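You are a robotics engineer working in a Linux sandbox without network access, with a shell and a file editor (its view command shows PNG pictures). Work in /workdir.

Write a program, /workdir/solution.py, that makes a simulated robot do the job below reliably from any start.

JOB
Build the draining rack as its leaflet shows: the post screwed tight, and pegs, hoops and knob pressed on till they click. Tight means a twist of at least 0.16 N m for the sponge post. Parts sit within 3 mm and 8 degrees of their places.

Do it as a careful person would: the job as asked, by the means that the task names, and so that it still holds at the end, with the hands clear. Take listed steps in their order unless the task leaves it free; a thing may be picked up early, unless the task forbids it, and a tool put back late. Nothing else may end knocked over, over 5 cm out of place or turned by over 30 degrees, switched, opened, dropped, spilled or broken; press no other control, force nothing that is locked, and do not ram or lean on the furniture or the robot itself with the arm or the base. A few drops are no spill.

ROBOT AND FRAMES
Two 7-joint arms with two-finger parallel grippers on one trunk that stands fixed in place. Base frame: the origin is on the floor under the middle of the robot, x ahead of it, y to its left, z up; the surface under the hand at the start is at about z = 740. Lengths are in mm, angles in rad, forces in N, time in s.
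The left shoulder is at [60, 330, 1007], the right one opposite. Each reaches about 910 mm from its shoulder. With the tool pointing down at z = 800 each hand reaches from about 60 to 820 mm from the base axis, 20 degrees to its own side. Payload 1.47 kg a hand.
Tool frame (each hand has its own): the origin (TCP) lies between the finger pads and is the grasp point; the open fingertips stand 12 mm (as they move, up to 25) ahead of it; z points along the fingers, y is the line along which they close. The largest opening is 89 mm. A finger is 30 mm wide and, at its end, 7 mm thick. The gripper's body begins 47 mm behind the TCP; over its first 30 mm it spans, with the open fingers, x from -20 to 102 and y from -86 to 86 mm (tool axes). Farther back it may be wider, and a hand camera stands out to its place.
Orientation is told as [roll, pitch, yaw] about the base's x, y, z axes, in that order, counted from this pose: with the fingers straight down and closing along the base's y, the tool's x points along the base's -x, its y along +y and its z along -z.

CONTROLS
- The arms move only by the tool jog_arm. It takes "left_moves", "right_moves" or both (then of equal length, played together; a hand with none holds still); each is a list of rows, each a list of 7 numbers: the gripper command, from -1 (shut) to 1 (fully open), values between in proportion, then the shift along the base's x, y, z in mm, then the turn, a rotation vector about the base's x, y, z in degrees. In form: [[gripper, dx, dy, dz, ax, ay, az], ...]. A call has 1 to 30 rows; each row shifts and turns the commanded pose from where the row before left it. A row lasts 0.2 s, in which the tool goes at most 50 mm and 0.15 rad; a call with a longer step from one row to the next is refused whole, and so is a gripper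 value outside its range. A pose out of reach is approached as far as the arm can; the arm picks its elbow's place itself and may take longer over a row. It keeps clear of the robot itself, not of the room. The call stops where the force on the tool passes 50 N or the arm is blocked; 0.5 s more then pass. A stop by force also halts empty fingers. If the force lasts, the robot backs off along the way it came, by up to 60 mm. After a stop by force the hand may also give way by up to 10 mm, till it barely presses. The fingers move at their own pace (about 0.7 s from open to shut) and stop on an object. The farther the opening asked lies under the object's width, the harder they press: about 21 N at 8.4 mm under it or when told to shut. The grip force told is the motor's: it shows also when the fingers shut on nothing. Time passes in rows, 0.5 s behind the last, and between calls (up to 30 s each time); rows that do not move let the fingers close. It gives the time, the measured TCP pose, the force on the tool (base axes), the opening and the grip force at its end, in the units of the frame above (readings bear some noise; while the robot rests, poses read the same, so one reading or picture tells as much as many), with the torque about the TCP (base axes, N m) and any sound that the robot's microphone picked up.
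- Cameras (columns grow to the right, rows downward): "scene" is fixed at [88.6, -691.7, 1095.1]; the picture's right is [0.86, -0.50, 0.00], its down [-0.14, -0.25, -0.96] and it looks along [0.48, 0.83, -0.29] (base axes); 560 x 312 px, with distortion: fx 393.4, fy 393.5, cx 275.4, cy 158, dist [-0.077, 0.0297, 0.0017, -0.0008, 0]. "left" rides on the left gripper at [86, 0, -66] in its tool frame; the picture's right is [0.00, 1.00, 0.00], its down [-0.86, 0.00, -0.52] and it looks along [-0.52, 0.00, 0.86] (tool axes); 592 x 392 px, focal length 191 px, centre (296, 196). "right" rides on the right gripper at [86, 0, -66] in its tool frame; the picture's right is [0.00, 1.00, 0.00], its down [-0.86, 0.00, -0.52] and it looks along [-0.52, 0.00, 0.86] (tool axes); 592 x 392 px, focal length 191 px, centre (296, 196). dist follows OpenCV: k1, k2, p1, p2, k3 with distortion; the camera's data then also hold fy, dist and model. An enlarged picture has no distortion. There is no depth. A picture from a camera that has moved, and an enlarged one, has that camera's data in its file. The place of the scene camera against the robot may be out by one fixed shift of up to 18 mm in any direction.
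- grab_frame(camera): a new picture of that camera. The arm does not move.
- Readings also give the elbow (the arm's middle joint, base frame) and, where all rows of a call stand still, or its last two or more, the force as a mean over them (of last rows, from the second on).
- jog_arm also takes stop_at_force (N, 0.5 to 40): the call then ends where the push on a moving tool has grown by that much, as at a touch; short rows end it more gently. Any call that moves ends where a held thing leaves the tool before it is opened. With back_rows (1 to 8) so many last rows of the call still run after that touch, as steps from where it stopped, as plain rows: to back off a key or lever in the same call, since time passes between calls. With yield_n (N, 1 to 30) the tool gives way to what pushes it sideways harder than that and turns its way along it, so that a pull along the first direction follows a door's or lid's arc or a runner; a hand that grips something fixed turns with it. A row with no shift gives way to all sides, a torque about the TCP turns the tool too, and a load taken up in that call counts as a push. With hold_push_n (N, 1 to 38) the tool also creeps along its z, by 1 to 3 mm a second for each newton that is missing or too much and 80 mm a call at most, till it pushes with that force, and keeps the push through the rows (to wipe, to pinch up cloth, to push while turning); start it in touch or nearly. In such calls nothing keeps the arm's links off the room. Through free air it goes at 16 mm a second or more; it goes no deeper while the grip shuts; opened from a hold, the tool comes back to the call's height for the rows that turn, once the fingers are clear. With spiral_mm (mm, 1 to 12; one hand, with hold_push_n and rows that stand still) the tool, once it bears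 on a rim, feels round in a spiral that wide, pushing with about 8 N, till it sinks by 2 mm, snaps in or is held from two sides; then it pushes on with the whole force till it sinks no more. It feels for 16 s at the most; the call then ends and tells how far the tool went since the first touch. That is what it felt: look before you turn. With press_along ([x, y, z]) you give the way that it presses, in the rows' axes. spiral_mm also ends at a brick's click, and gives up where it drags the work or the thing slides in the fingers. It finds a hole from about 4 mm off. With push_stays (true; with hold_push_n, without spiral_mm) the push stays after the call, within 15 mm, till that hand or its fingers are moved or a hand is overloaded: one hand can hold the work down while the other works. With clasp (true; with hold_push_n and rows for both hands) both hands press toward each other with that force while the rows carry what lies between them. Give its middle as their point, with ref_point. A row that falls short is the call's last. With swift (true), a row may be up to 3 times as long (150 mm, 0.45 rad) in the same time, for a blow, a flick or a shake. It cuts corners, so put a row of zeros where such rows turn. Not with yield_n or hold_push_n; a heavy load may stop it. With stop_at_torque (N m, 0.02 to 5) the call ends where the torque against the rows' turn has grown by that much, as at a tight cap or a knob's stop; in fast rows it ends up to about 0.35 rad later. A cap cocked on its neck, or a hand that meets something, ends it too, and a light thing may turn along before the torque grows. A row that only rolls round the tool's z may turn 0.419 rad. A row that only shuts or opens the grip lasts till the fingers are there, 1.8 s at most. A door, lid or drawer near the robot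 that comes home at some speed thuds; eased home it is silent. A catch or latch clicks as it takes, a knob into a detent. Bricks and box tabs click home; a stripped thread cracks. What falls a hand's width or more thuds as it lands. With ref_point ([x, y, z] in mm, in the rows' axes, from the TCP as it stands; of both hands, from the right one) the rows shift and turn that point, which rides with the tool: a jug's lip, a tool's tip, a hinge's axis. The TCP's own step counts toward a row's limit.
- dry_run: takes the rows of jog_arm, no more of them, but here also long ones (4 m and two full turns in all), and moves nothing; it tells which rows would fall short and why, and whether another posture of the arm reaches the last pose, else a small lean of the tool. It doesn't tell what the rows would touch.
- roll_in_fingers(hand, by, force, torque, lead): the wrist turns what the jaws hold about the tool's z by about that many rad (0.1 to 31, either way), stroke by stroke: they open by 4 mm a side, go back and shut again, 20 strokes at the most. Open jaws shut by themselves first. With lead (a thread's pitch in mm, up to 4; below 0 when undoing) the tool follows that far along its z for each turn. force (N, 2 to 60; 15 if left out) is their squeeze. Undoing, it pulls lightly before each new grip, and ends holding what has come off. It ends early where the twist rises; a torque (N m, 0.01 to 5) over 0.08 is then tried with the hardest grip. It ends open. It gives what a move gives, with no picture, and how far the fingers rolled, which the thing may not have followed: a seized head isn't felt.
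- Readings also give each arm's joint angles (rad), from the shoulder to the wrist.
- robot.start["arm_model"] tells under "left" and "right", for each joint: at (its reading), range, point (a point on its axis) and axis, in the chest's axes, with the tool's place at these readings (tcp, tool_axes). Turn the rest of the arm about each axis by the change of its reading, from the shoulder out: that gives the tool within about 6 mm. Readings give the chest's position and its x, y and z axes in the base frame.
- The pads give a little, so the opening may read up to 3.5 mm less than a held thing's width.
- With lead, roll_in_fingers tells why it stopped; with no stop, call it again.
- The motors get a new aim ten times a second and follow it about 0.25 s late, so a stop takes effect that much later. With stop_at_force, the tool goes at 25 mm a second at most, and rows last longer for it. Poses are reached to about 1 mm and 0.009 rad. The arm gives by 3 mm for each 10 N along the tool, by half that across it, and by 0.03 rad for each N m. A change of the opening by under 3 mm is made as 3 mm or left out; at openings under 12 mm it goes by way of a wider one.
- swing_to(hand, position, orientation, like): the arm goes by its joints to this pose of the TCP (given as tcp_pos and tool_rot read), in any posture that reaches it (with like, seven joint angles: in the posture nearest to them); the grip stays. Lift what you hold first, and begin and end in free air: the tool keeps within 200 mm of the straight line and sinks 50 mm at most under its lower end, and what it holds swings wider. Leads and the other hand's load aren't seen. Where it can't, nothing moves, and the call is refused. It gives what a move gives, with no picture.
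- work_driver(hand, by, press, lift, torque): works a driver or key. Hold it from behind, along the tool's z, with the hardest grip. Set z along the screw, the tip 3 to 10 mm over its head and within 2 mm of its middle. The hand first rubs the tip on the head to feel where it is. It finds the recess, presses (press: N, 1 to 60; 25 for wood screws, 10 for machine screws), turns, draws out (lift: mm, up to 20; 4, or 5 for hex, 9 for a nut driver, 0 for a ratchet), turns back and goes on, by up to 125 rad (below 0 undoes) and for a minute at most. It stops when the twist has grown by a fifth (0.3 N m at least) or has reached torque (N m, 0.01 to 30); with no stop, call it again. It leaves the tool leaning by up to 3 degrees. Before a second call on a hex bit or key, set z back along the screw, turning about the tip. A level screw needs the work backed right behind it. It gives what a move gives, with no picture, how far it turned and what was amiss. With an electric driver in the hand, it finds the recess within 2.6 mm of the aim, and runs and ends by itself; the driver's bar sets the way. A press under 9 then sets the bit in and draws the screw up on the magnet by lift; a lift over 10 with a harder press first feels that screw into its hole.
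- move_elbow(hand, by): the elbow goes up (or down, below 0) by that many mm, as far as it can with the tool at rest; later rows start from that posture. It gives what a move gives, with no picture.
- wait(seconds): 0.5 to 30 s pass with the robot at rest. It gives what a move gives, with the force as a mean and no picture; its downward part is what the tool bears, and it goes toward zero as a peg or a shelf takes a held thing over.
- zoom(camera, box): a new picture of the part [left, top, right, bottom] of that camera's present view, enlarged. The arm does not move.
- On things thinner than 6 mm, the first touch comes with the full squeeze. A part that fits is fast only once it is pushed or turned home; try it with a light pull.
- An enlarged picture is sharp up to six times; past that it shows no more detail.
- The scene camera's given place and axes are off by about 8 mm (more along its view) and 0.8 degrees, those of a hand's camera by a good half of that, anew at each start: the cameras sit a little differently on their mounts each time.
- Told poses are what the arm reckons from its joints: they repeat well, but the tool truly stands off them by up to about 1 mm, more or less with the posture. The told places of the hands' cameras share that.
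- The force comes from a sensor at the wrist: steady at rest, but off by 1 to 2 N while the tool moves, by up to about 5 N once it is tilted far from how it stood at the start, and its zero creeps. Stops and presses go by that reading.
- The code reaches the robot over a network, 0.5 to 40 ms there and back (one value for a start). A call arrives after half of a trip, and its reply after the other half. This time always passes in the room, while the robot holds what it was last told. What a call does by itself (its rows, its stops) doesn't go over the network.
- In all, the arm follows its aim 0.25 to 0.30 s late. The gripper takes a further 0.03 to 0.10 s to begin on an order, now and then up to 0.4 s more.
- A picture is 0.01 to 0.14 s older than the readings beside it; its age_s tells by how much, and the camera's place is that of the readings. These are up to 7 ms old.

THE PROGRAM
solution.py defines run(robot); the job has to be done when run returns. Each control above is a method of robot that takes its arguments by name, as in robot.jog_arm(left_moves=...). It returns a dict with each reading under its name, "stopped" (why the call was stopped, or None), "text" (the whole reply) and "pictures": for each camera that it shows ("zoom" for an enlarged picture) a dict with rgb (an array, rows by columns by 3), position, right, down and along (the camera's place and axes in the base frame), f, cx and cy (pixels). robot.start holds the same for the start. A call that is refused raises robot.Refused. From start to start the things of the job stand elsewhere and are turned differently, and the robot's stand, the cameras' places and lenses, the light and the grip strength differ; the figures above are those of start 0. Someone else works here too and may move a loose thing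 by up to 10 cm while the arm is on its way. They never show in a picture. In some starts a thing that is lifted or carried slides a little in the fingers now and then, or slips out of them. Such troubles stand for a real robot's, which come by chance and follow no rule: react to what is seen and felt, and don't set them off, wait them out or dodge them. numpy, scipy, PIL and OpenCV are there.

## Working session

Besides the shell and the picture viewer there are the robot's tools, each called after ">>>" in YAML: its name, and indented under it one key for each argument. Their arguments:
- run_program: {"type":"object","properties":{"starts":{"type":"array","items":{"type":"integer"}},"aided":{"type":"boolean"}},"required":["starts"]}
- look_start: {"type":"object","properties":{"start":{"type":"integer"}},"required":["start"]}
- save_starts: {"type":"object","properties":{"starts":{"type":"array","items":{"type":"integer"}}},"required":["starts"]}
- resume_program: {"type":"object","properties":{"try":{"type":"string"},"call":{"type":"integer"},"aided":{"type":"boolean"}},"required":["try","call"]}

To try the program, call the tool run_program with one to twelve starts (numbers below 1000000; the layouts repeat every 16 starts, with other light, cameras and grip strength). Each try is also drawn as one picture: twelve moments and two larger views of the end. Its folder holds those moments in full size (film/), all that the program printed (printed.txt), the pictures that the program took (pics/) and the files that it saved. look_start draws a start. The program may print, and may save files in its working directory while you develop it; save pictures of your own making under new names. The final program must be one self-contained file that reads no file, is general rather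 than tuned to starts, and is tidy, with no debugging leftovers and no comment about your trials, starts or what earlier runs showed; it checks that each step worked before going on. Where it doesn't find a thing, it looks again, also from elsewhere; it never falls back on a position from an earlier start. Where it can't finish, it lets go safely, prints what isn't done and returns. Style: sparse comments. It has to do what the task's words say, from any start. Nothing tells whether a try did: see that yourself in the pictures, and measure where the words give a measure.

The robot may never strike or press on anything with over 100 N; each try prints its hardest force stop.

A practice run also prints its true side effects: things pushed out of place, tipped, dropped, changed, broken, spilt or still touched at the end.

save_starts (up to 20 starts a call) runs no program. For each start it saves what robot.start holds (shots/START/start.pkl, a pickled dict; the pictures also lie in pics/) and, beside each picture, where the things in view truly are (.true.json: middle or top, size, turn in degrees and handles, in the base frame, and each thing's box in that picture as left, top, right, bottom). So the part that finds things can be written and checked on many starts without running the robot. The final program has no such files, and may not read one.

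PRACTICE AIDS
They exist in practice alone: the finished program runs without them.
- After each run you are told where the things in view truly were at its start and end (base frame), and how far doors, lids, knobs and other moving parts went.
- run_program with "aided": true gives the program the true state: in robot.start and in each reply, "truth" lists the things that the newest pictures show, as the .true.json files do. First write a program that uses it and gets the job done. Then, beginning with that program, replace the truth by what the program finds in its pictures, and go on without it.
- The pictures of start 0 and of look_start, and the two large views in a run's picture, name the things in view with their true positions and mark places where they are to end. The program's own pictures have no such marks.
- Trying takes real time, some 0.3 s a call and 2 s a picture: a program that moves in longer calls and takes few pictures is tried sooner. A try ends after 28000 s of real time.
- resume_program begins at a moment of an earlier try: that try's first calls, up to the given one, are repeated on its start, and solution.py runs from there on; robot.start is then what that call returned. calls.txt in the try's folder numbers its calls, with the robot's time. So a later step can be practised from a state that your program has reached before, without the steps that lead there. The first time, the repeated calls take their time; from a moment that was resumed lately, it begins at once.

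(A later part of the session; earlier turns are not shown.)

```bash
cd /workdir && cat src/c_arm.py src/d_vision.py
```

```text
# ---------------------------------------------------------------- the arms

ROW_SHIFT, ROW_TURN, ROW_ROLL = 46.0, 0.14, 0.4
STRETCH = 647.0
LENS = frame(np.array([[0, 1, 0], [-0.85574, 0, -0.5174], [-0.5174, 0, 0.85574]]).T, (86, 0, -66))


def duration(change):
    """How many rows a change of position, lean and twist takes."""
    return np.maximum(norm(change[..., :3], axis=-1) / ROW_SHIFT, 1.1 * norm(change[..., 3:], axis=-1) / ROW_TURN)


def paced(way, slowness=1.0):
    """Poses along a way, one row apart."""
    way = np.array(way)
    clock = np.r_[0, np.cumsum(duration(np.diff(way, axis=0)) * slowness + 1e-6)]
    ticks = np.linspace(0, clock[-1], int(clock[-1] + 0.98) + 1)
    return join(np.stack([np.interp(ticks, clock, column) for column in way.T], 1))


class Arm:
    def __init__(self, robot, readings, side):
        self.robot, self.readings, self.side = robot, readings, side
        self.outward = 1 if side == "left" else -1
        model = robot.start["arm_model"][side]
        chest = frame(np.array(readings["chest axes"]).T, readings["chest position"])
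        self.zero, self.limits = np.array(model["at"]), np.array(model["range"])
        self.pivots = apply(chest, np.array(model["point"]))
        self.axes = unit(np.array(model["axis"]) @ chest[:3, :3].T)
        self.tool = chest @ frame(np.array(model["tool_axes"]).T, model["tcp"])
        self.asked = 89.0
        self.lens = robot.start["pictures"][side]
        self.stand, self.mount, self.drift = np.eye(4), np.eye(4), np.eye(4)
        self.white = np.full(3, 200.0)
        self.heard = ""

    def read(self, name):
        return np.array(self.readings[f"{self.side}_{name}"], float)

    @property
    def told(self):
        return frame(Rotation.from_euler("xyz", self.read("tool_rot")).as_matrix() @ DOWN, self.read("tcp_pos"))

    @property
    def pose(self):
        told = self.told
        return self.stand @ frame(self.drift[:3, :3] @ told[:3, :3], self.drift[:3, 3] + told[:3, 3])

    @property
    def opening(self):
        return float(self.read("grip_width"))

    @property
    def roll(self):
        return self.read("joint angles")[6] * self.outward

    def wrist(self, poses):
        flange, along = apply(poses, -247 * Z), poses[..., :3, 2]
        inward = self.pivots[0] - flange
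        return flange + 76 * unit(inward - along * np.sum(inward * along, -1, keepdims=True))

    def forward(self, joints):
        """Tool pose, joint axes and joint places for a batch of joint angles."""
        chain, axes, pivots = np.tile(np.eye(4), (len(joints), 1, 1)), [], []
        for axis, pivot, angle in zip(self.axes, self.pivots, (joints - self.zero).T):
            axes.append(chain[:, :3, :3] @ axis)
            pivots.append(apply(chain, pivot))
            rotation = spin(np.outer(angle, axis))
            chain = chain @ frame(rotation, pivot - rotation @ pivot)
        return chain @ self.tool, np.stack(axes, 1), np.stack(pivots, 1)

    def follow(self, paths, joints):
        """Joint angles at the ends of a batch of paths, and the least room (rad) left to a joint's limit."""
        joints = np.broadcast_to(joints, (len(paths), 7)).copy()
        room = np.full(len(paths), np.inf)
        for step in range(paths.shape[1]):
            goal = paths[:, step]
            for _ in range(3):
                pose, axes, pivots = self.forward(joints)
                error = np.hstack([(goal - pose)[:, :3, 3] / 300, turn_between(pose, goal)])
                jacobian = np.dstack([np.cross(axes, pose[:, None, :3, 3] - pivots) / 300, axes])
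                gain = jacobian.transpose(0, 2, 1) @ jacobian + 1e-3 * np.eye(6)
                joints += np.clip((jacobian @ np.linalg.solve(gain, error[..., None]))[..., 0], -0.5, 0.5)
            left = np.minimum(joints - self.limits[:, 0], self.limits[:, 1] - joints).min(1)
            stretch = (STRETCH - norm(pivots[:, 4] - pivots[:, 0], axis=1)) / 60
            room = np.minimum(room, np.where(norm(error, axis=1) > 0.02, -1, np.minimum(left, stretch)))
        return joints, room

    def course(self, goals):
        """Where the tool is and its change to some goal poses, twisting the way round that the last joint allows."""
        start = split(self.pose)
        change = split(goals) - start
        bearings = [np.arctan2(*(apply(pose, -150 * Z) - self.pivots[0])[..., 1::-1].T) for pose in (self.pose, goals)]
        roll = self.roll + bearings[0] - bearings[1]
        change[..., 5] = wrap(roll + change[..., 5]) - roll
        return start, change

    def strain(self, goals):
        """A cost for coming down on each goal from above; infinite where the joints don't allow it."""
        start, change = self.course(shift(z=110) @ goals)
        paths = join(start + change[:, None] * np.linspace(0, 1, 9)[1:, None])
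        joints, _ = self.follow(paths[:, :-1], self.read("joint angles"))
        _, room = self.follow(np.stack([paths[:, -1], shift(z=55) @ goals, goals], 1), joints)
        return np.where(room > 0.08, 3 * np.maximum(0.4 - room, 0) + 0.06 * abs(change[:, 5]), np.inf)

    def line(self, goal, rows=1):
        start, change = self.course(goal)
        return join(start + change * np.linspace(0, 1, max(rows, int(duration(change)) + 1) + 1)[:, None])

    def rows(self, path):
        if len(path) < 2:
            return []
        steps = np.hstack([np.diff(path[:, :3, 3], axis=0), np.degrees(turn_between(path[:-1], path[1:]))])
        return [[self.asked / 44.5 - 1, *step] for step in steps.tolist()]

    def rolls(self, to):
        """Rows that only roll the wrist, until its last joint stands at this angle."""
        count = int(abs(to - self.roll) / ROW_ROLL) + 1
        return self.rows(self.pose @ turn(Z, np.degrees(np.linspace(0, self.roll - to, count + 1))))

    def call(self, name, **arguments):
        try:
            reply = getattr(self.robot, name)(**arguments)
        except self.robot.Refused as refusal:
            raise Trouble(f"{name} was refused: {refusal}") from None
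        self.readings.update(reply)
        self.heard += str(reply.get("heard") or "")
        return reply

    def jog(self, rows, **options):
        """Plays rows and tells why they were stopped, if they were."""
        for first in range(0, len(rows), 30):
            stopped = self.call("jog_arm", **{f"{self.side}_moves": rows[first:first + 30]}, **options)["stopped"]
            if stopped:
                return stopped
        return None

    def move(self, goal, rows=1, **options):
        return self.jog(self.rows(self.line(goal, rows)), **options)

    def grip(self, opening):
        self.asked = float(np.clip(opening, 0, 89))
        self.move(self.pose)

    def lower(self, by, force, step=2.0):
        """Goes straight down until the push has grown by this force; tells whether it has."""
        return bool(self.move(shift(z=-by) @ self.pose, int(by / step) + 1, stop_at_force=force))

    def twist(self, point):
        """The torque (N m) that the hand feels about the upright line through a point."""
        self.call("wait", seconds=0.5)
        return self.read("ft_torque")[2] + np.cross(self.pose[:3, 3] - point, self.read("contact_force"))[2] / 1000

    def look(self, points=None, margin=0):
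        """A picture from this hand; given some points, an enlarged one of them and of what lies within a margin of them."""
        if points is None:
            view = View(self, self.call("grab_frame", camera=self.side)["pictures"][self.side])
        else:
            seen, size = apply(inv(self.pose @ LENS @ self.mount), points), np.array(self.lens["rgb"].shape[1::-1])
            scale = self.lens["f"] / np.maximum(seen[:, 2:], 40)
            low, high = ((seen[:, :2] - margin) * scale).min(0), ((seen[:, :2] + margin) * scale).max(0)
            half = size / 2 * np.clip(((high - low) / size).max(), 0.3, 1)
            centre = np.clip((low + high + size) / 2, half, size - half)
            view = View(self, self.call("zoom", camera=self.side, box=np.r_[centre - half, centre + half].tolist())["pictures"]["zoom"])
        tool, told = view.told @ inv(LENS), self.told
        self.drift = frame(tool[:3, :3] @ told[:3, :3].T, (tool - told)[:3, 3])
        return view


def move_both(arms, goals):
    count = max(len(arm.line(goal)) - 1 for arm, goal in zip(arms, goals))
    rows = {f"{arm.side}_moves": arm.rows(arm.line(goal, count)) for arm, goal in zip(arms, goals)}
    for first in range(0, count, 30):
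        if arms[0].call("jog_arm", **{name: moves[first:first + 30] for name, moves in rows.items()})["stopped"]:
            return


# ---------------------------------------------------------------- pictures

EDGE_WEIGHTS = {"green": (-1, 1, 0), "red": (1, -1, 0), "orange": (1, -0.5, -0.5), "yellow": (0.5, 0.5, -1), "blue": (-1, 0, 1),
                "grey": (-0.3, -0.4, -0.2), "black": (-0.3, -0.4, -0.2), "white": (0.3, 0.4, 0.2)}
HUES = {"red": (1.2, -0.17), "orange": (0.58, -0.6), "yellow": (0.12, -0.8), "green": (-0.46, -0.8), "blue": (-0.33, 0.5)}


def ramp(value, zero, one):
    return np.clip((value - zero) / (one - zero), 0, 1)


class View:
    """A picture from a hand's camera."""

    def __init__(self, arm, picture):
        self.arm, self.rgb = arm, picture["rgb"]
        self.f, self.centre = picture["f"], np.array([picture["cx"], picture["cy"]]) - 0.5
        u, _, v = np.linalg.svd(np.array([picture["right"], picture["down"], picture["along"]]).T)
        self.told = frame(u @ v, picture["position"])
        self.opening = arm.opening
        self.smooth = cv2.GaussianBlur(self.rgb.astype(np.float32), (0, 0), 0.7)

    @property
    def pose(self):
        return self.arm.stand @ self.told @ self.arm.mount

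    @property
    def tool(self):
        return self.arm.stand @ self.told @ inv(LENS)

    def pixels(self, points):
        return points[..., :2] / np.maximum(points[..., 2:], 5) * self.f + self.centre

    def project(self, points):
        return self.pixels(apply(inv(self.pose), points))

    def contains(self, pixels, border=3):
        return ((pixels > border) & (pixels < np.array(self.rgb.shape[1::-1]) - 1 - border)).all(-1)

    def cover(self, solids, grow=0):
        """The pixels that these solids cover."""
        mask, to_camera = np.zeros(self.rgb.shape[:2], np.uint8), inv(self.pose)
        for solid in solids:
            corners = apply(to_camera, solid)
            if corners[:, 2].max() > 5:
                cv2.fillConvexPoly(mask, cv2.convexHull(np.round(self.pixels(corners) * 8).astype(np.int32)), 1, shift=3)
        return cv2.dilate(mask, disc(grow))

    def hand(self):
        return self.cover(placed(self.tool, gripper_solids(self.opening)), 2 + self.f / 100)

    def shows(self, colour):
        """How much each pixel looks like this colour, from 0 to 1; "thing" is whatever is not table, floor or wall."""
        rgb = self.smooth / np.float32(self.arm.white) + 0.03
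        light, chroma = rgb.mean(2), np.log(rgb[..., ::2] / rgb[..., 1:2])
        depth = norm(chroma, axis=2)

        def hue(nominal, tolerance):
            return ramp(angle_between(unit(chroma), unit(np.array(nominal))), tolerance + 10, tolerance)

        if colour in HUES:
            return hue(HUES[colour], 25 if colour == "blue" else 10) * ramp(depth / norm(HUES[colour]), 0.2, 0.5)
        if colour in ("grey", "black"):
            return (ramp(light, 0.8, 0.68) if colour == "grey" else ramp(light, 0.65, 0.45)) * ramp(depth, 0.5, 0.3)
        ground = cv2.medianBlur(np.uint8(np.clip(light * 150, 0, 255)), 2 * int(self.f / 20) + 1) / 150
        grain = ramp(cv2.GaussianBlur(abs(light - ground) / (ground + 0.05), (0, 0), self.f / 160), 0.02, 0.08)
        if colour == "steel":
            return grain * ramp(cv2.dilate(depth, disc(2)), 0.35, 0.22) * ramp(cv2.GaussianBlur(light, (0, 0), 2), 0.5, 0.65)
        return np.maximum(ramp(light, 0.6, 0.45), np.maximum(grain, ramp(depth, 0.2, 0.35)) * (1 - hue((0.5, -0.85), 15) * ramp(depth, 0.1, 0.2)))


def disc(radius):
    return cv2.getStructuringElement(cv2.MORPH_ELLIPSE, (2 * int(radius) + 1,) * 2)


def sample(image, pixels):
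    pixels = np.float32(pixels).reshape(len(pixels), -1, 2)
    return cv2.remap(image, pixels[..., 0], pixels[..., 1], cv2.INTER_LINEAR, borderMode=cv2.BORDER_REPLICATE)


class Outline:
    """The outline of some solids in one view. place(x) gives their pose for the parameters x of a fit."""

    def __init__(self, view, solids, colour, place, hidden=None, error=0.15):
        self.view, self.solids, self.place, self.error = view, solids, place, error
        self.hidden = view.hand() if hidden is None else hidden
        self.image = view.smooth @ np.float32(EDGE_WEIGHTS[colour]) if colour in EDGE_WEIGHTS else view.smooth

    def to_camera(self, x):
        return inv(self.view.pose) @ self.place(x)

    def trace(self, x):
        """Points on the visible outline, their pixels and the outward normals there."""
        view, to_camera = self.view, self.to_camera(x)
        self.scale = view.f / max(apply(to_camera, np.mean([s.mean(0) for s in self.solids], 0))[2], 50)
        points, normals, union = [], [], np.zeros(view.rgb.shape[:2], np.uint8)
        for solid in self.solids:
            pixels = view.pixels(apply(to_camera, solid))
            order = cv2.convexHull(np.float32(pixels), returnPoints=False)[:, 0]
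            cv2.fillConvexPoly(union, np.round(pixels[order] * 8).astype(np.int32), 1, shift=3)
            order = np.r_[order, order[0]]
            sides = np.diff(pixels[order], axis=0)
            length = np.r_[0, np.cumsum(norm(sides, axis=1))]
            at = np.linspace(0, length[-1], int(np.clip(length[-1] / max(2, self.scale), 6, 300)), endpoint=False) + 1e-3
            points.append(np.stack([np.interp(at, length, column) for column in solid[order].T], 1))
            normals.append(unit(sides[np.searchsorted(length[:-1], at) - 1][:, ::-1] * (1, -1)))
        points, normals = np.vstack(points), np.vstack(normals)
        pixels = view.pixels(apply(to_camera, points))
        seen = (view.contains(pixels) & (sample(union, np.round(pixels + 1.6 * normals))[:, 0] == 0)
                & (sample(self.hidden, np.round(pixels))[:, 0] == 0))
        return points[seen], pixels[seen], normals[seen]

    def match(self, x, reach):
        """Looks for an edge within reach (mm) of each outline point."""
        self.points, pixels, self.normals = self.trace(x)
        self.edges, self.strength = pixels, np.zeros(len(pixels))
        if not len(pixels):
            return
        reach = max(2, round(reach * self.scale))
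        steps = np.arange(-reach - 1, reach + 1.1, 0.5)
        values = sample(self.image, pixels[:, None] + self.normals[:, None] * steps[:, None])
        drop, steps = values[:, :-4] - values[:, 4:], steps[2:-2]
        if drop.ndim == 3:
            drop = norm(drop, axis=2) / 2
        best = np.argmax(drop * np.exp(-0.5 * (steps / reach) ** 2), 1).clip(1, len(steps) - 2)
        before, self.strength, after = (drop[np.arange(len(best)), best + k] for k in (-1, 0, 1))
        peak = np.clip(0.5 * (before - after) / np.minimum(before - 2 * self.strength + after, -1e-6), -1, 1)
        self.edges = pixels + self.normals * (steps[best] + 0.5 * peak)[:, None]

    def misfit(self, x):
        pixels = self.view.pixels(apply(self.to_camera(x), self.points))
        return ((pixels - self.edges) * self.normals).sum(1) / self.scale

    def agrees(self, x):
        return (self.strength > 5) & (abs(self.misfit(x)) < max(0.5, 0.8 / self.scale))


def fit(outlines, spread, reaches=(4, 2, 1)):
    """Parameters, each expected within its spread of zero, that lay the outlines on edges; and the share that lies on one."""
    spread, x = np.array(spread, float), np.zeros(len(spread))
    for reach in reaches:
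        for outline in outlines:
            outline.match(x * spread, reach)

        def misfit(x):
            return np.concatenate([outline.misfit(x * spread) for outline in outlines])

        trust = np.concatenate([np.clip(o.strength / 10 - 0.3, 0, 1) / (len(o.points) + 15) / o.error ** 2 for o in outlines])
        now = misfit(x)
        slope = np.array([misfit(x + 0.01 * e) - now for e in np.eye(len(x))]).T / 0.01
        step = np.zeros(len(x))
        for width in reach / np.array([1, 2, 3, 4, 4, 4]):
            weight = trust / (1 + ((now + slope @ step) / width) ** 2) ** 2
            step = -np.linalg.solve(slope.T * weight @ slope + np.eye(len(x)), slope.T @ (weight * now) + x)
        x = x + step
    agree = np.concatenate([outline.agrees(x * spread) for outline in outlines])
    return x * spread, agree.sum() / (len(agree) + 4)
```

```bash
cd /workdir && cat src/h_job.py
```

```text
# ---------------------------------------------------------------- the job

SURVEY = [(480, 15, 110, -470), (650, 25, 110, -470), (650, 25, 320, -300), (650, 25, 520, -110), (480, 15, 520, -110), (480, 15, 320, -300)]
TWIST = 0.25                # N m; the post is tight from 0.16 on


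def overhead(x, y, lean=0.0, z=1000.0):
    return join(np.array([x, y, z, 0, -np.radians(lean), np.pi]))


@lru_cache(None)
def part_skin(kind):
    return skin(kind.solids, 7)


class Job:
    def __init__(self, robot):
        readings = dict(robot.start)
        self.arms = [Arm(robot, readings, side) for side in ("left", "right")]
        self.planner = Planner(self.arms)
        self.base, self.leaflet, self.clutter, self.area = None, None, None, None
        self.loose, self.fitted, self.decoys = [], [], []
        self.busy = None        # the arm at work
        self.move = None        # the move that it is making
        self.hold = None        # the pose, in its tool's frame, of the part that it holds

    # ------------------------------------------------------------ knowing where things are

    def rack(self):
        return [Part(seat.kind, self.base @ seat.pose) for seat in self.fitted]

    def things(self, *but):
        return [Part(BASE, self.base), self.leaflet, *self.rack(), *(part for part in self.loose if part not in but)]

    def terrain(self, *but):
        return Terrain(self.clutter, self.things(*but))

    def survey(self, z=1000.0):
        self.park()
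        views = []
        for x, lean, *sides in SURVEY:
            move_both(self.arms, [overhead(x, y, lean, z) for y in sides])
            views += [arm.look() for arm in self.arms]
        move_both(self.arms, [overhead(330, 450 * arm.outward) for arm in self.arms])
        return views

    def get_bearings(self):
        for z in (1000, 970, 1030):
            views = self.survey(z)
            for arm in self.arms:
                arm.white = table_colour([view for view in views if view.arm is arm])
            quality, base = find_base(views, (400, -400), (880, 400))
            if quality > 0.25:
                break
        else:
            raise Trouble("the base is not to be seen")
        seen = [calibrate(arm, [view for view in views if view.arm is arm], base) for arm in self.arms]
        self.base = frame(seen[0][:3, :3], (*np.mean(seen, 0)[:2, 3], TABLE))
        for arm, pose in zip(self.arms, seen):
            arm.stand = shift(*(self.base - pose)[:3, 3])
        self.leaflet = Part(LEAFLET, find_leaflet(views, self.base))
        self.bounds = self.base[:2, 3] - (310, 390), self.base[:2, 3] + (290, 530)
        self.take_stock(views, 1)
        self.area = np.array([self.base[:2, 3]] + [part.middle[:2] for part in self.loose])
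        self.clutter = clutter_map(views, self.things(), self.area[:, 0].min() - 20)

    def take_stock(self, views, tilts):
        self.loose = []
        for kind, count in KIT.items():
            count -= sum(seat.kind is kind for seat in self.fitted)
            if count:
                self.loose += locate(kind, views, *self.bounds, self.things()[tilts > 1:] + self.decoys, count, kind.tilts[:tilts], 0.7)

    def views_over(self, arm, spot):
        """Three pictures of a place from well above it."""
        views = []
        for x, y in ((-20, -70), (-20, 70), (-120, 0)):
            self.travel(arm, overhead(min(spot[0] + x, 690), spot[1] + y, 25, 950))
            views.append(arm.look())
        return views

    def search(self, arm, part):
        """Looks for a part that isn't where it was: round about first, then all over the table."""
        self.loose.remove(part)
        spot = part.middle[:2]
        views = self.views_over(arm, spot)
        low, high = np.maximum(spot - 190, self.bounds[0]), np.minimum(spot + 190, self.bounds[1])
        self.loose += locate(part.kind, views, low, high, self.things()[1:] + self.decoys, 1, part.kind.tilts, 0.9)

    def sight_part(self, arm, part):
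        """Corrects a loose part's pose by a close look."""
        view = arm.look(np.vstack(part.solids), 25)
        hidden = screens([view], part, self.things(part))
        pose, quality = refine(part, [view], hidden)
        if quality < 0.35:
            return False
        part.pose = pose
        if part.kind.marks and pose[2, 2] > 0.9:
            part.pose = true_turn(part, view, hidden[0])
            part.pose = refine(part, [view], hidden, (2, 1))[0]
        return True

    def sight_load(self, view):
        """Corrects the pose of the part in the hand."""
        kind, centre = self.move.part.kind, self.move.grip.centre

        def place(x):
            return self.hold @ centre @ nudge(x) @ inv(centre)

        outline = Outline(view, kind.solids, kind.colour, lambda x: view.tool @ place(x), error=0.08)
        x, quality = fit([outline], (2.5, 0.4, 1.2, 0.08 if kind is HOOP else 0.008, 0.05, 0.008), (5, 3, 2, 1))
        if quality > 0.3:
            self.hold = place(x)

    def sight_rack(self, view, reaches=(4, 2, 1)):
        """Corrects the base's pose by its studs, its ring and the parts on it."""
        def place(x):
            return self.base @ nudge([*x[:3], 0, 0, x[3]])

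        load = [] if self.hold is None else [Part(self.move.part.kind, view.tool @ self.hold)]
        rack = self.rack()
        near = load + rack + [part for part in self.loose if norm(part.middle - self.base[:3, 3]) < 300]
        hidden = view.hand() | view.cover([solid for part in near for solid in part.solids], 1 + view.f / 150)
        outlines = [Outline(view, solids, "white", place, hidden, 0.08) for solids in (STUD_TOPS, RING_TOP)]
        for part, seat in zip(rack, self.fitted):
            hidden = screens([view], part, [other for other in near if other is not part])[0]
            outlines.append(Outline(view, placed(seat.pose, seat.kind.solids), seat.kind.colour, place, hidden, 0.2))
        x, quality = fit(outlines, (reaches[0], reaches[0], 0.7, 0.005 * reaches[0]), reaches)
        if quality > 0.35:
            self.base = place(x)
        return quality > 0.35

    def find_rack(self, arm):
        """Finds the base again after it has been moved."""
        views = self.views_over(arm, self.base[:2, 3])
        _, pose = find_base(views, self.base[:2, 3] - 130, self.base[:2, 3] + 130)
        if pose is not None:
            self.base = max(alike(BASE, pose), key=lambda pose: pose[:3, 0] @ self.base[:3, 0])
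        if not any([self.sight_rack(view, (8, 5, 3, 2)) for view in views]):
            raise Trouble("the base is not to be seen")

    # ------------------------------------------------------------ getting about

    def travel(self, arm, goal):
        """Goes up, over whatever is in the way, and down to where the hand is still clear above a tool pose."""
        if self.busy is not arm:
            self.park()
        self.busy = arm
        terrain = self.terrain()
        points = np.vstack(hand_skin(round(arm.opening), round(arm.asked if self.hold is None else arm.opening)))
        if self.hold is not None:
            points = np.vstack([points, apply(self.hold, part_skin(self.move.part.kind))])
        start, change = arm.course(goal)
        way = start + change * np.linspace(0, 1, 4 * int(duration(change)) + 5)[:, None]
        poses = join(way)
        depth = np.maximum(terrain.depth(apply(poses, points), 22), terrain.depth(arm.wrist(poses)[:, None], "wrist") + 45)
        top = way[:, 2] + np.maximum(depth + 15, 0)
        way[:, 2] = np.minimum(np.maximum.accumulate(top), np.maximum.accumulate(top[::-1])[::-1])
        reach = arm.wrist(join(way)) - arm.pivots[0]
        way[:, :2] -= 1.1 * unit(reach[:, :2]) * np.maximum(norm(reach, axis=1, keepdims=True) - STRETCH + 4, 0)
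        stopped = arm.jog(arm.rows(paced([start, way[0]], 1.5)) + arm.rows(paced(way)))
        self.check_load(arm)
        if stopped or norm(arm.pose[:3, 3] - way[-1, :3]) > 12:
            self.planner.failed.append((arm, goal))
            raise Trouble(f"the {arm.side} hand did not get through ({stopped})")

    def park(self):
        if self.busy:
            self.travel(self.busy, self.busy.pose)
            self.busy.asked = 89.0
            self.travel(self.busy, overhead(330, 450 * self.busy.outward))
        self.busy = None

    def check_load(self, arm):
        if self.hold is not None and arm.opening < min(0.5 * self.move.grip.width, 8):
            raise Trouble(f"the {self.move.part.kind.name} has slipped out of the fingers")

    # ------------------------------------------------------------ handling parts

    def rests(self, part, terrain, tilts):
        spots = terrain.free_spots(self.area, self.base[:2, 3] - (170, 0), 3)
        return [shift(*spot) @ turn(Z, yaw) @ part.kind.rest(tilt) for spot in spots for tilt in tilts for yaw in part.kind.turns(tilt, 45)]

    def plan(self, part, seat, detour, *without):
        terrain = self.terrain(part, *without)
        return self.planner.plan(part, terrain, self.busy, self.base @ seat.pose, self.rests(part, terrain, part.kind.tilts) if detour else ())

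    def choose(self, seat):
        """The best next move for filling a seat; if every part for it is hemmed in, a neighbour goes out of the way."""
        parts = [part for part in self.loose if part.kind is seat.kind]
        if not parts:
            self.take_stock(self.survey(np.random.uniform(960, 1020)), 3)
            parts = [part for part in self.loose if part.kind is seat.kind]
        for detour, most in ((False, 6), (True, 30)):
            move = min((self.plan(part, seat, detour) for part in parts), key=lambda move: move.cost, default=None)
            if move and move.cost < most:
                return move
        for part in parts:
            neighbours = sorted((other for other in self.loose if other is not part), key=lambda other: norm(other.middle - part.middle))
            for count, other in enumerate(neighbours[:5], 1):
                if np.isfinite(self.plan(part, seat, True, *neighbours[:count]).cost):
                    rests = self.rests(other, self.terrain(), other.kind.tilts[:1])
                    move = self.planner.plan(other, self.terrain(other), self.busy, None, rests)
                    if np.isfinite(move.cost):
                        return move
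        raise Trouble(f"no {seat.kind.name} is within reach")

    def pick(self, move):
        """Takes the part, unless a close look shows that the move has to be planned anew."""
        arm, part, grip, expected = move.arm, move.part, move.grip, move.part.pose
        if self.busy is not arm:
            self.park()
        arm.asked = grip.gap
        self.travel(arm, shift(z=40) @ move.pick @ shift(z=-50))
        if not self.sight_part(arm, part):
            self.search(arm, part)
            return False
        tool = part.pose @ inv(expected) @ move.pick
        if norm((tool - move.pick)[:3, 3]) > 6 or norm(turn_between(tool, move.pick)) > 0.12:
            return False
        self.travel(arm, tool)
        self.planner.failed.append((arm, tool))
        if arm.move(tool, 5, stop_at_force=7):
            raise Trouble(f"the fingers met something on the way to the {part.kind.name}")
        miss = (inv(arm.pose) @ tool)[:3, 3] * (1, 0, 1)
        arm.grip(0)
        if not -3 < arm.opening - grip.width < 3 + 0.3 * abs(grip.skew):
            arm.grip(grip.gap)
            raise Trouble(f"the fingers did not shut on the {part.kind.name}")
        self.planner.failed.pop()
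        self.loose.remove(part)
        self.move, self.hold = move, shift(*miss) @ inv(grip.pose)
        return True

    def release(self, arm):
        arm.grip(max(self.move.grip.gap, arm.opening + 10))
        self.hold = None

    def put_down(self, arm, place):
        part, goal = self.move.part, place @ inv(self.move.grip.pose)
        self.travel(arm, goal @ inv(self.hold))
        self.sight_load(arm.look(apply(arm.pose @ self.hold, part_skin(part.kind)), 15))
        arm.move(shift(z=10) @ goal @ inv(self.hold), stop_at_force=7)
        arm.lower(16, 3)
        self.check_load(arm)
        self.release(arm)
        self.loose.append(Part(part.kind, goal))
        self.travel(arm, arm.pose)

    def insert(self, arm, seat):
        """Brings the held part to its seat and pushes it down till it sits."""
        def aim(above=0.0):
            return shift(z=above) @ self.base @ seat.pose @ heading @ inv(self.hold)

        def height():
            self.check_load(arm)
            return (arm.pose - aim())[2, 3]

        heading = inv(self.base @ seat.pose) @ self.move.place @ inv(self.move.grip.pose)
        hover = seat.entry + 10
        self.travel(arm, aim(hover))
        if seat.kind is POST:
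            before = arm.pose
            arm.jog(arm.rolls(2.6))
            heading = heading @ turn(Z, np.degrees(turn_between(before, arm.pose)[2]))
        arm.heard = ""
        for _ in range(4):
            arm.move(aim(hover), stop_at_force=7)
            self.check_load(arm)
            points = np.vstack([apply(pose, part_skin(seat.kind)) for pose in (arm.pose @ self.hold, self.base @ seat.pose)])
            view = arm.look(points, 55)
            self.sight_load(view)
            if not self.sight_rack(view):
                self.find_rack(arm)
                self.travel(arm, aim(hover))
                continue
            for above in (hover - 3, hover - 6):
                arm.move(aim(above))
            arm.lower(seat.entry + 7, 5)
            sits = 8.5 if seat.kind is POST else 5.5
            if height() > sits:
                arm.jog(arm.rows(np.array([arm.pose] * 11)), hold_push_n=8, spiral_mm=4, press_along=[0, 0, -1])
            if height() <= sits:
                return
            arm.move(shift(z=hover - height()) @ arm.pose)
        raise Trouble(f"the {seat.kind.name} does not go onto its seat")

    def click(self, arm):
        for force in (20, 32):
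            if not arm.heard:
                arm.lower(4 + 0.35 * force, force)

    def press(self, arm, seat):
        """Presses a part home with the shut fingertips."""
        top = self.base @ seat.pose @ shift(z=np.vstack(seat.kind.solids)[:, 2].max())
        arm, tool = self.planner.best(alike(PEG, top)[:, None] @ FINGERTIPS, (0,), self.terrain(), shift(z=12))
        arm.heard, arm.asked = "", 0.0
        self.travel(arm, tool)
        arm.move(shift(z=8) @ tool, stop_at_force=7)
        arm.lower(25, 36)
        self.travel(arm, arm.pose)
        return bool(arm.heard)

    def sits(self, arm, seat):
        """Whether a look from above shows the part in its seat."""
        self.travel(arm, shift(z=25) @ arm.pose @ shift(z=-30))
        part = Part(seat.kind, self.base @ seat.pose)
        view = arm.look(np.vstack(part.solids), 55)
        self.sight_rack(view)
        others = [other for other in self.things() if norm(other.middle - part.middle) > 3]
        outline = Outline(view, seat.kind.solids, seat.kind.colour, lambda x: shift(*x) @ self.base @ seat.pose, screens([view], part, others)[0])
        x, quality = fit([outline], (1, 1, 2), (3, 2, 1))
        return quality > 0.3 and norm(x) < 2.5

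    # ------------------------------------------------------------ the post

    def draw_near(self, seat):
        """Hooks the ring and draws the base in until an upright hand can get over the post's stud."""
        for _ in range(3):
            offsets = [(arm.pivots[0] - (self.base @ seat.pose)[:3, 3]) * (1, 1, 0) for arm in self.arms]
            offset = min(offsets, key=norm)
            if norm(offset) < 690:
                return
            ring = self.base @ shift(*RING, FLOOR + 3)
            arm, tool = self.planner.best(alike(PEG, ring)[:, None] @ FINGERTIPS[:1], (0,), self.terrain(), shift(z=10))
            if self.busy is not arm:
                self.park()
            arm.asked = 0.0
            self.travel(arm, shift(z=60) @ tool)
            if self.sight_rack(arm.look(apply(ring, RING_TOP[0]), 80)):
                tool = self.base @ shift(*RING, FLOOR + 3) @ inv(ring) @ tool
                arm.move(tool, stop_at_force=5)
                arm.move(shift(*unit(offset) * (norm(offset) - 682 + 16)) @ arm.pose, 12, stop_at_force=18)
                arm.move(shift(*unit(offset) * -5) @ arm.pose)
            self.find_rack(arm)

    def screw(self, arm):
        """Runs the post down its thread by rolling the wrist, with a fresh grip for each stroke."""
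        for stroke in range(8):
            before = arm.twist(arm.pose[:3, 3])
            arm.jog(arm.rolls(-2.7), hold_push_n=5)
            self.check_load(arm)
            if stroke > 1 and arm.twist(arm.pose[:3, 3]) - before > 0.06:
                return
            arm.grip(30)
            arm.jog(arm.rolls(2.7))
            arm.grip(0)

    def tighten(self, seat):
        """Turns the post by its knurled foot until the wrist feels the twist."""
        shaft = Part(replace(POST, solids=POST.solids[2:]), self.base @ seat.pose)
        terrain = Terrain(self.clutter, [thing for thing in self.things() if thing.kind is not POST] + [shaft])
        for _ in range(8):
            tools = alike(POST, shaft.pose)[:, None] @ np.array([grip.pose for grip in FOOT_GRIPS])
            middle = shaft.pose[:3, 3]
            arm, tool = self.planner.best(tools, (30, 44), terrain, np.eye(4), about(middle, -20), about(middle, -40))
            arm.asked = 44.0
            self.travel(arm, shift(z=20) @ tool @ shift(z=-30))
            self.sight_rack(arm.look(np.vstack(shaft.solids), 55))
            tool = self.base @ seat.pose @ inv(shaft.pose) @ tool
            shaft.pose = self.base @ seat.pose
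            self.travel(arm, tool)
            if arm.move(tool, stop_at_force=7):
                self.planner.failed.append((arm, tool))
                continue
            idle, most = arm.twist(middle), 0
            arm.grip(0)
            for _ in range(14):
                arm.move(about(shaft.pose[:3, 3], -3) @ arm.pose, 2)
                most = max(most, arm.twist(middle) - idle)
                if most > TWIST:
                    break
            arm.grip(44)
            self.travel(arm, arm.pose)
            if most > 0.8 * TWIST:
                return
        raise Trouble("the post does not get tight")

    # ------------------------------------------------------------ one step, and all of them

    def recover(self):
        """Gets the hand empty and clear after a trouble."""
        arm = self.busy
        if self.hold is not None and arm.opening < min(0.5 * self.move.grip.width, 8):
            lost = Part(self.move.part.kind, arm.pose @ self.hold)
            self.hold = None
            self.loose.append(lost)
            arm.asked = 89.0
            self.search(arm, lost)
        elif self.hold is not None:
            self.planner.failed.append((arm, self.move.place))
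            self.put_down(arm, self.move.pick)
        elif arm:
            self.travel(arm, arm.pose)

    def fill(self, seat):
        """One try at a step; tells whether the part is in its seat now."""
        if seat.kind is POST:
            self.draw_near(seat)
        move = self.choose(seat)
        arm = move.arm
        if not self.pick(move):
            return False
        if not move.final:
            self.put_down(arm, move.place)
            return False
        self.insert(arm, seat)
        if seat.click:
            self.click(arm)
        if seat.kind is POST:
            self.screw(arm)
        clicked = bool(arm.heard)
        self.release(arm)
        self.fitted.append(seat)
        self.travel(arm, arm.pose)
        if seat.click and not clicked:
            clicked = self.press(arm, seat)
        if seat.kind is POST:
            self.tighten(seat)
        self.sits(self.busy, seat)
        return True

    def do(self, seat):
        for _ in range(16):
            try:
                if self.fill(seat):
                    return
            except Trouble as trouble:
                print(f"{seat.kind.name}: {trouble}")
                self.recover()
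        raise Trouble(f"the {seat.kind.name} could not be fitted")


def run(robot):
    job = Job(robot)
    try:
        job.get_bearings()
        for seat in STEPS:
            job.do(seat)
        job.park()
        print("The rack is built.")
    except Trouble as trouble:
        print(f"Stopped: {trouble}. Not done:", ", ".join(seat.kind.name for seat in STEPS if seat not in job.fitted))
```

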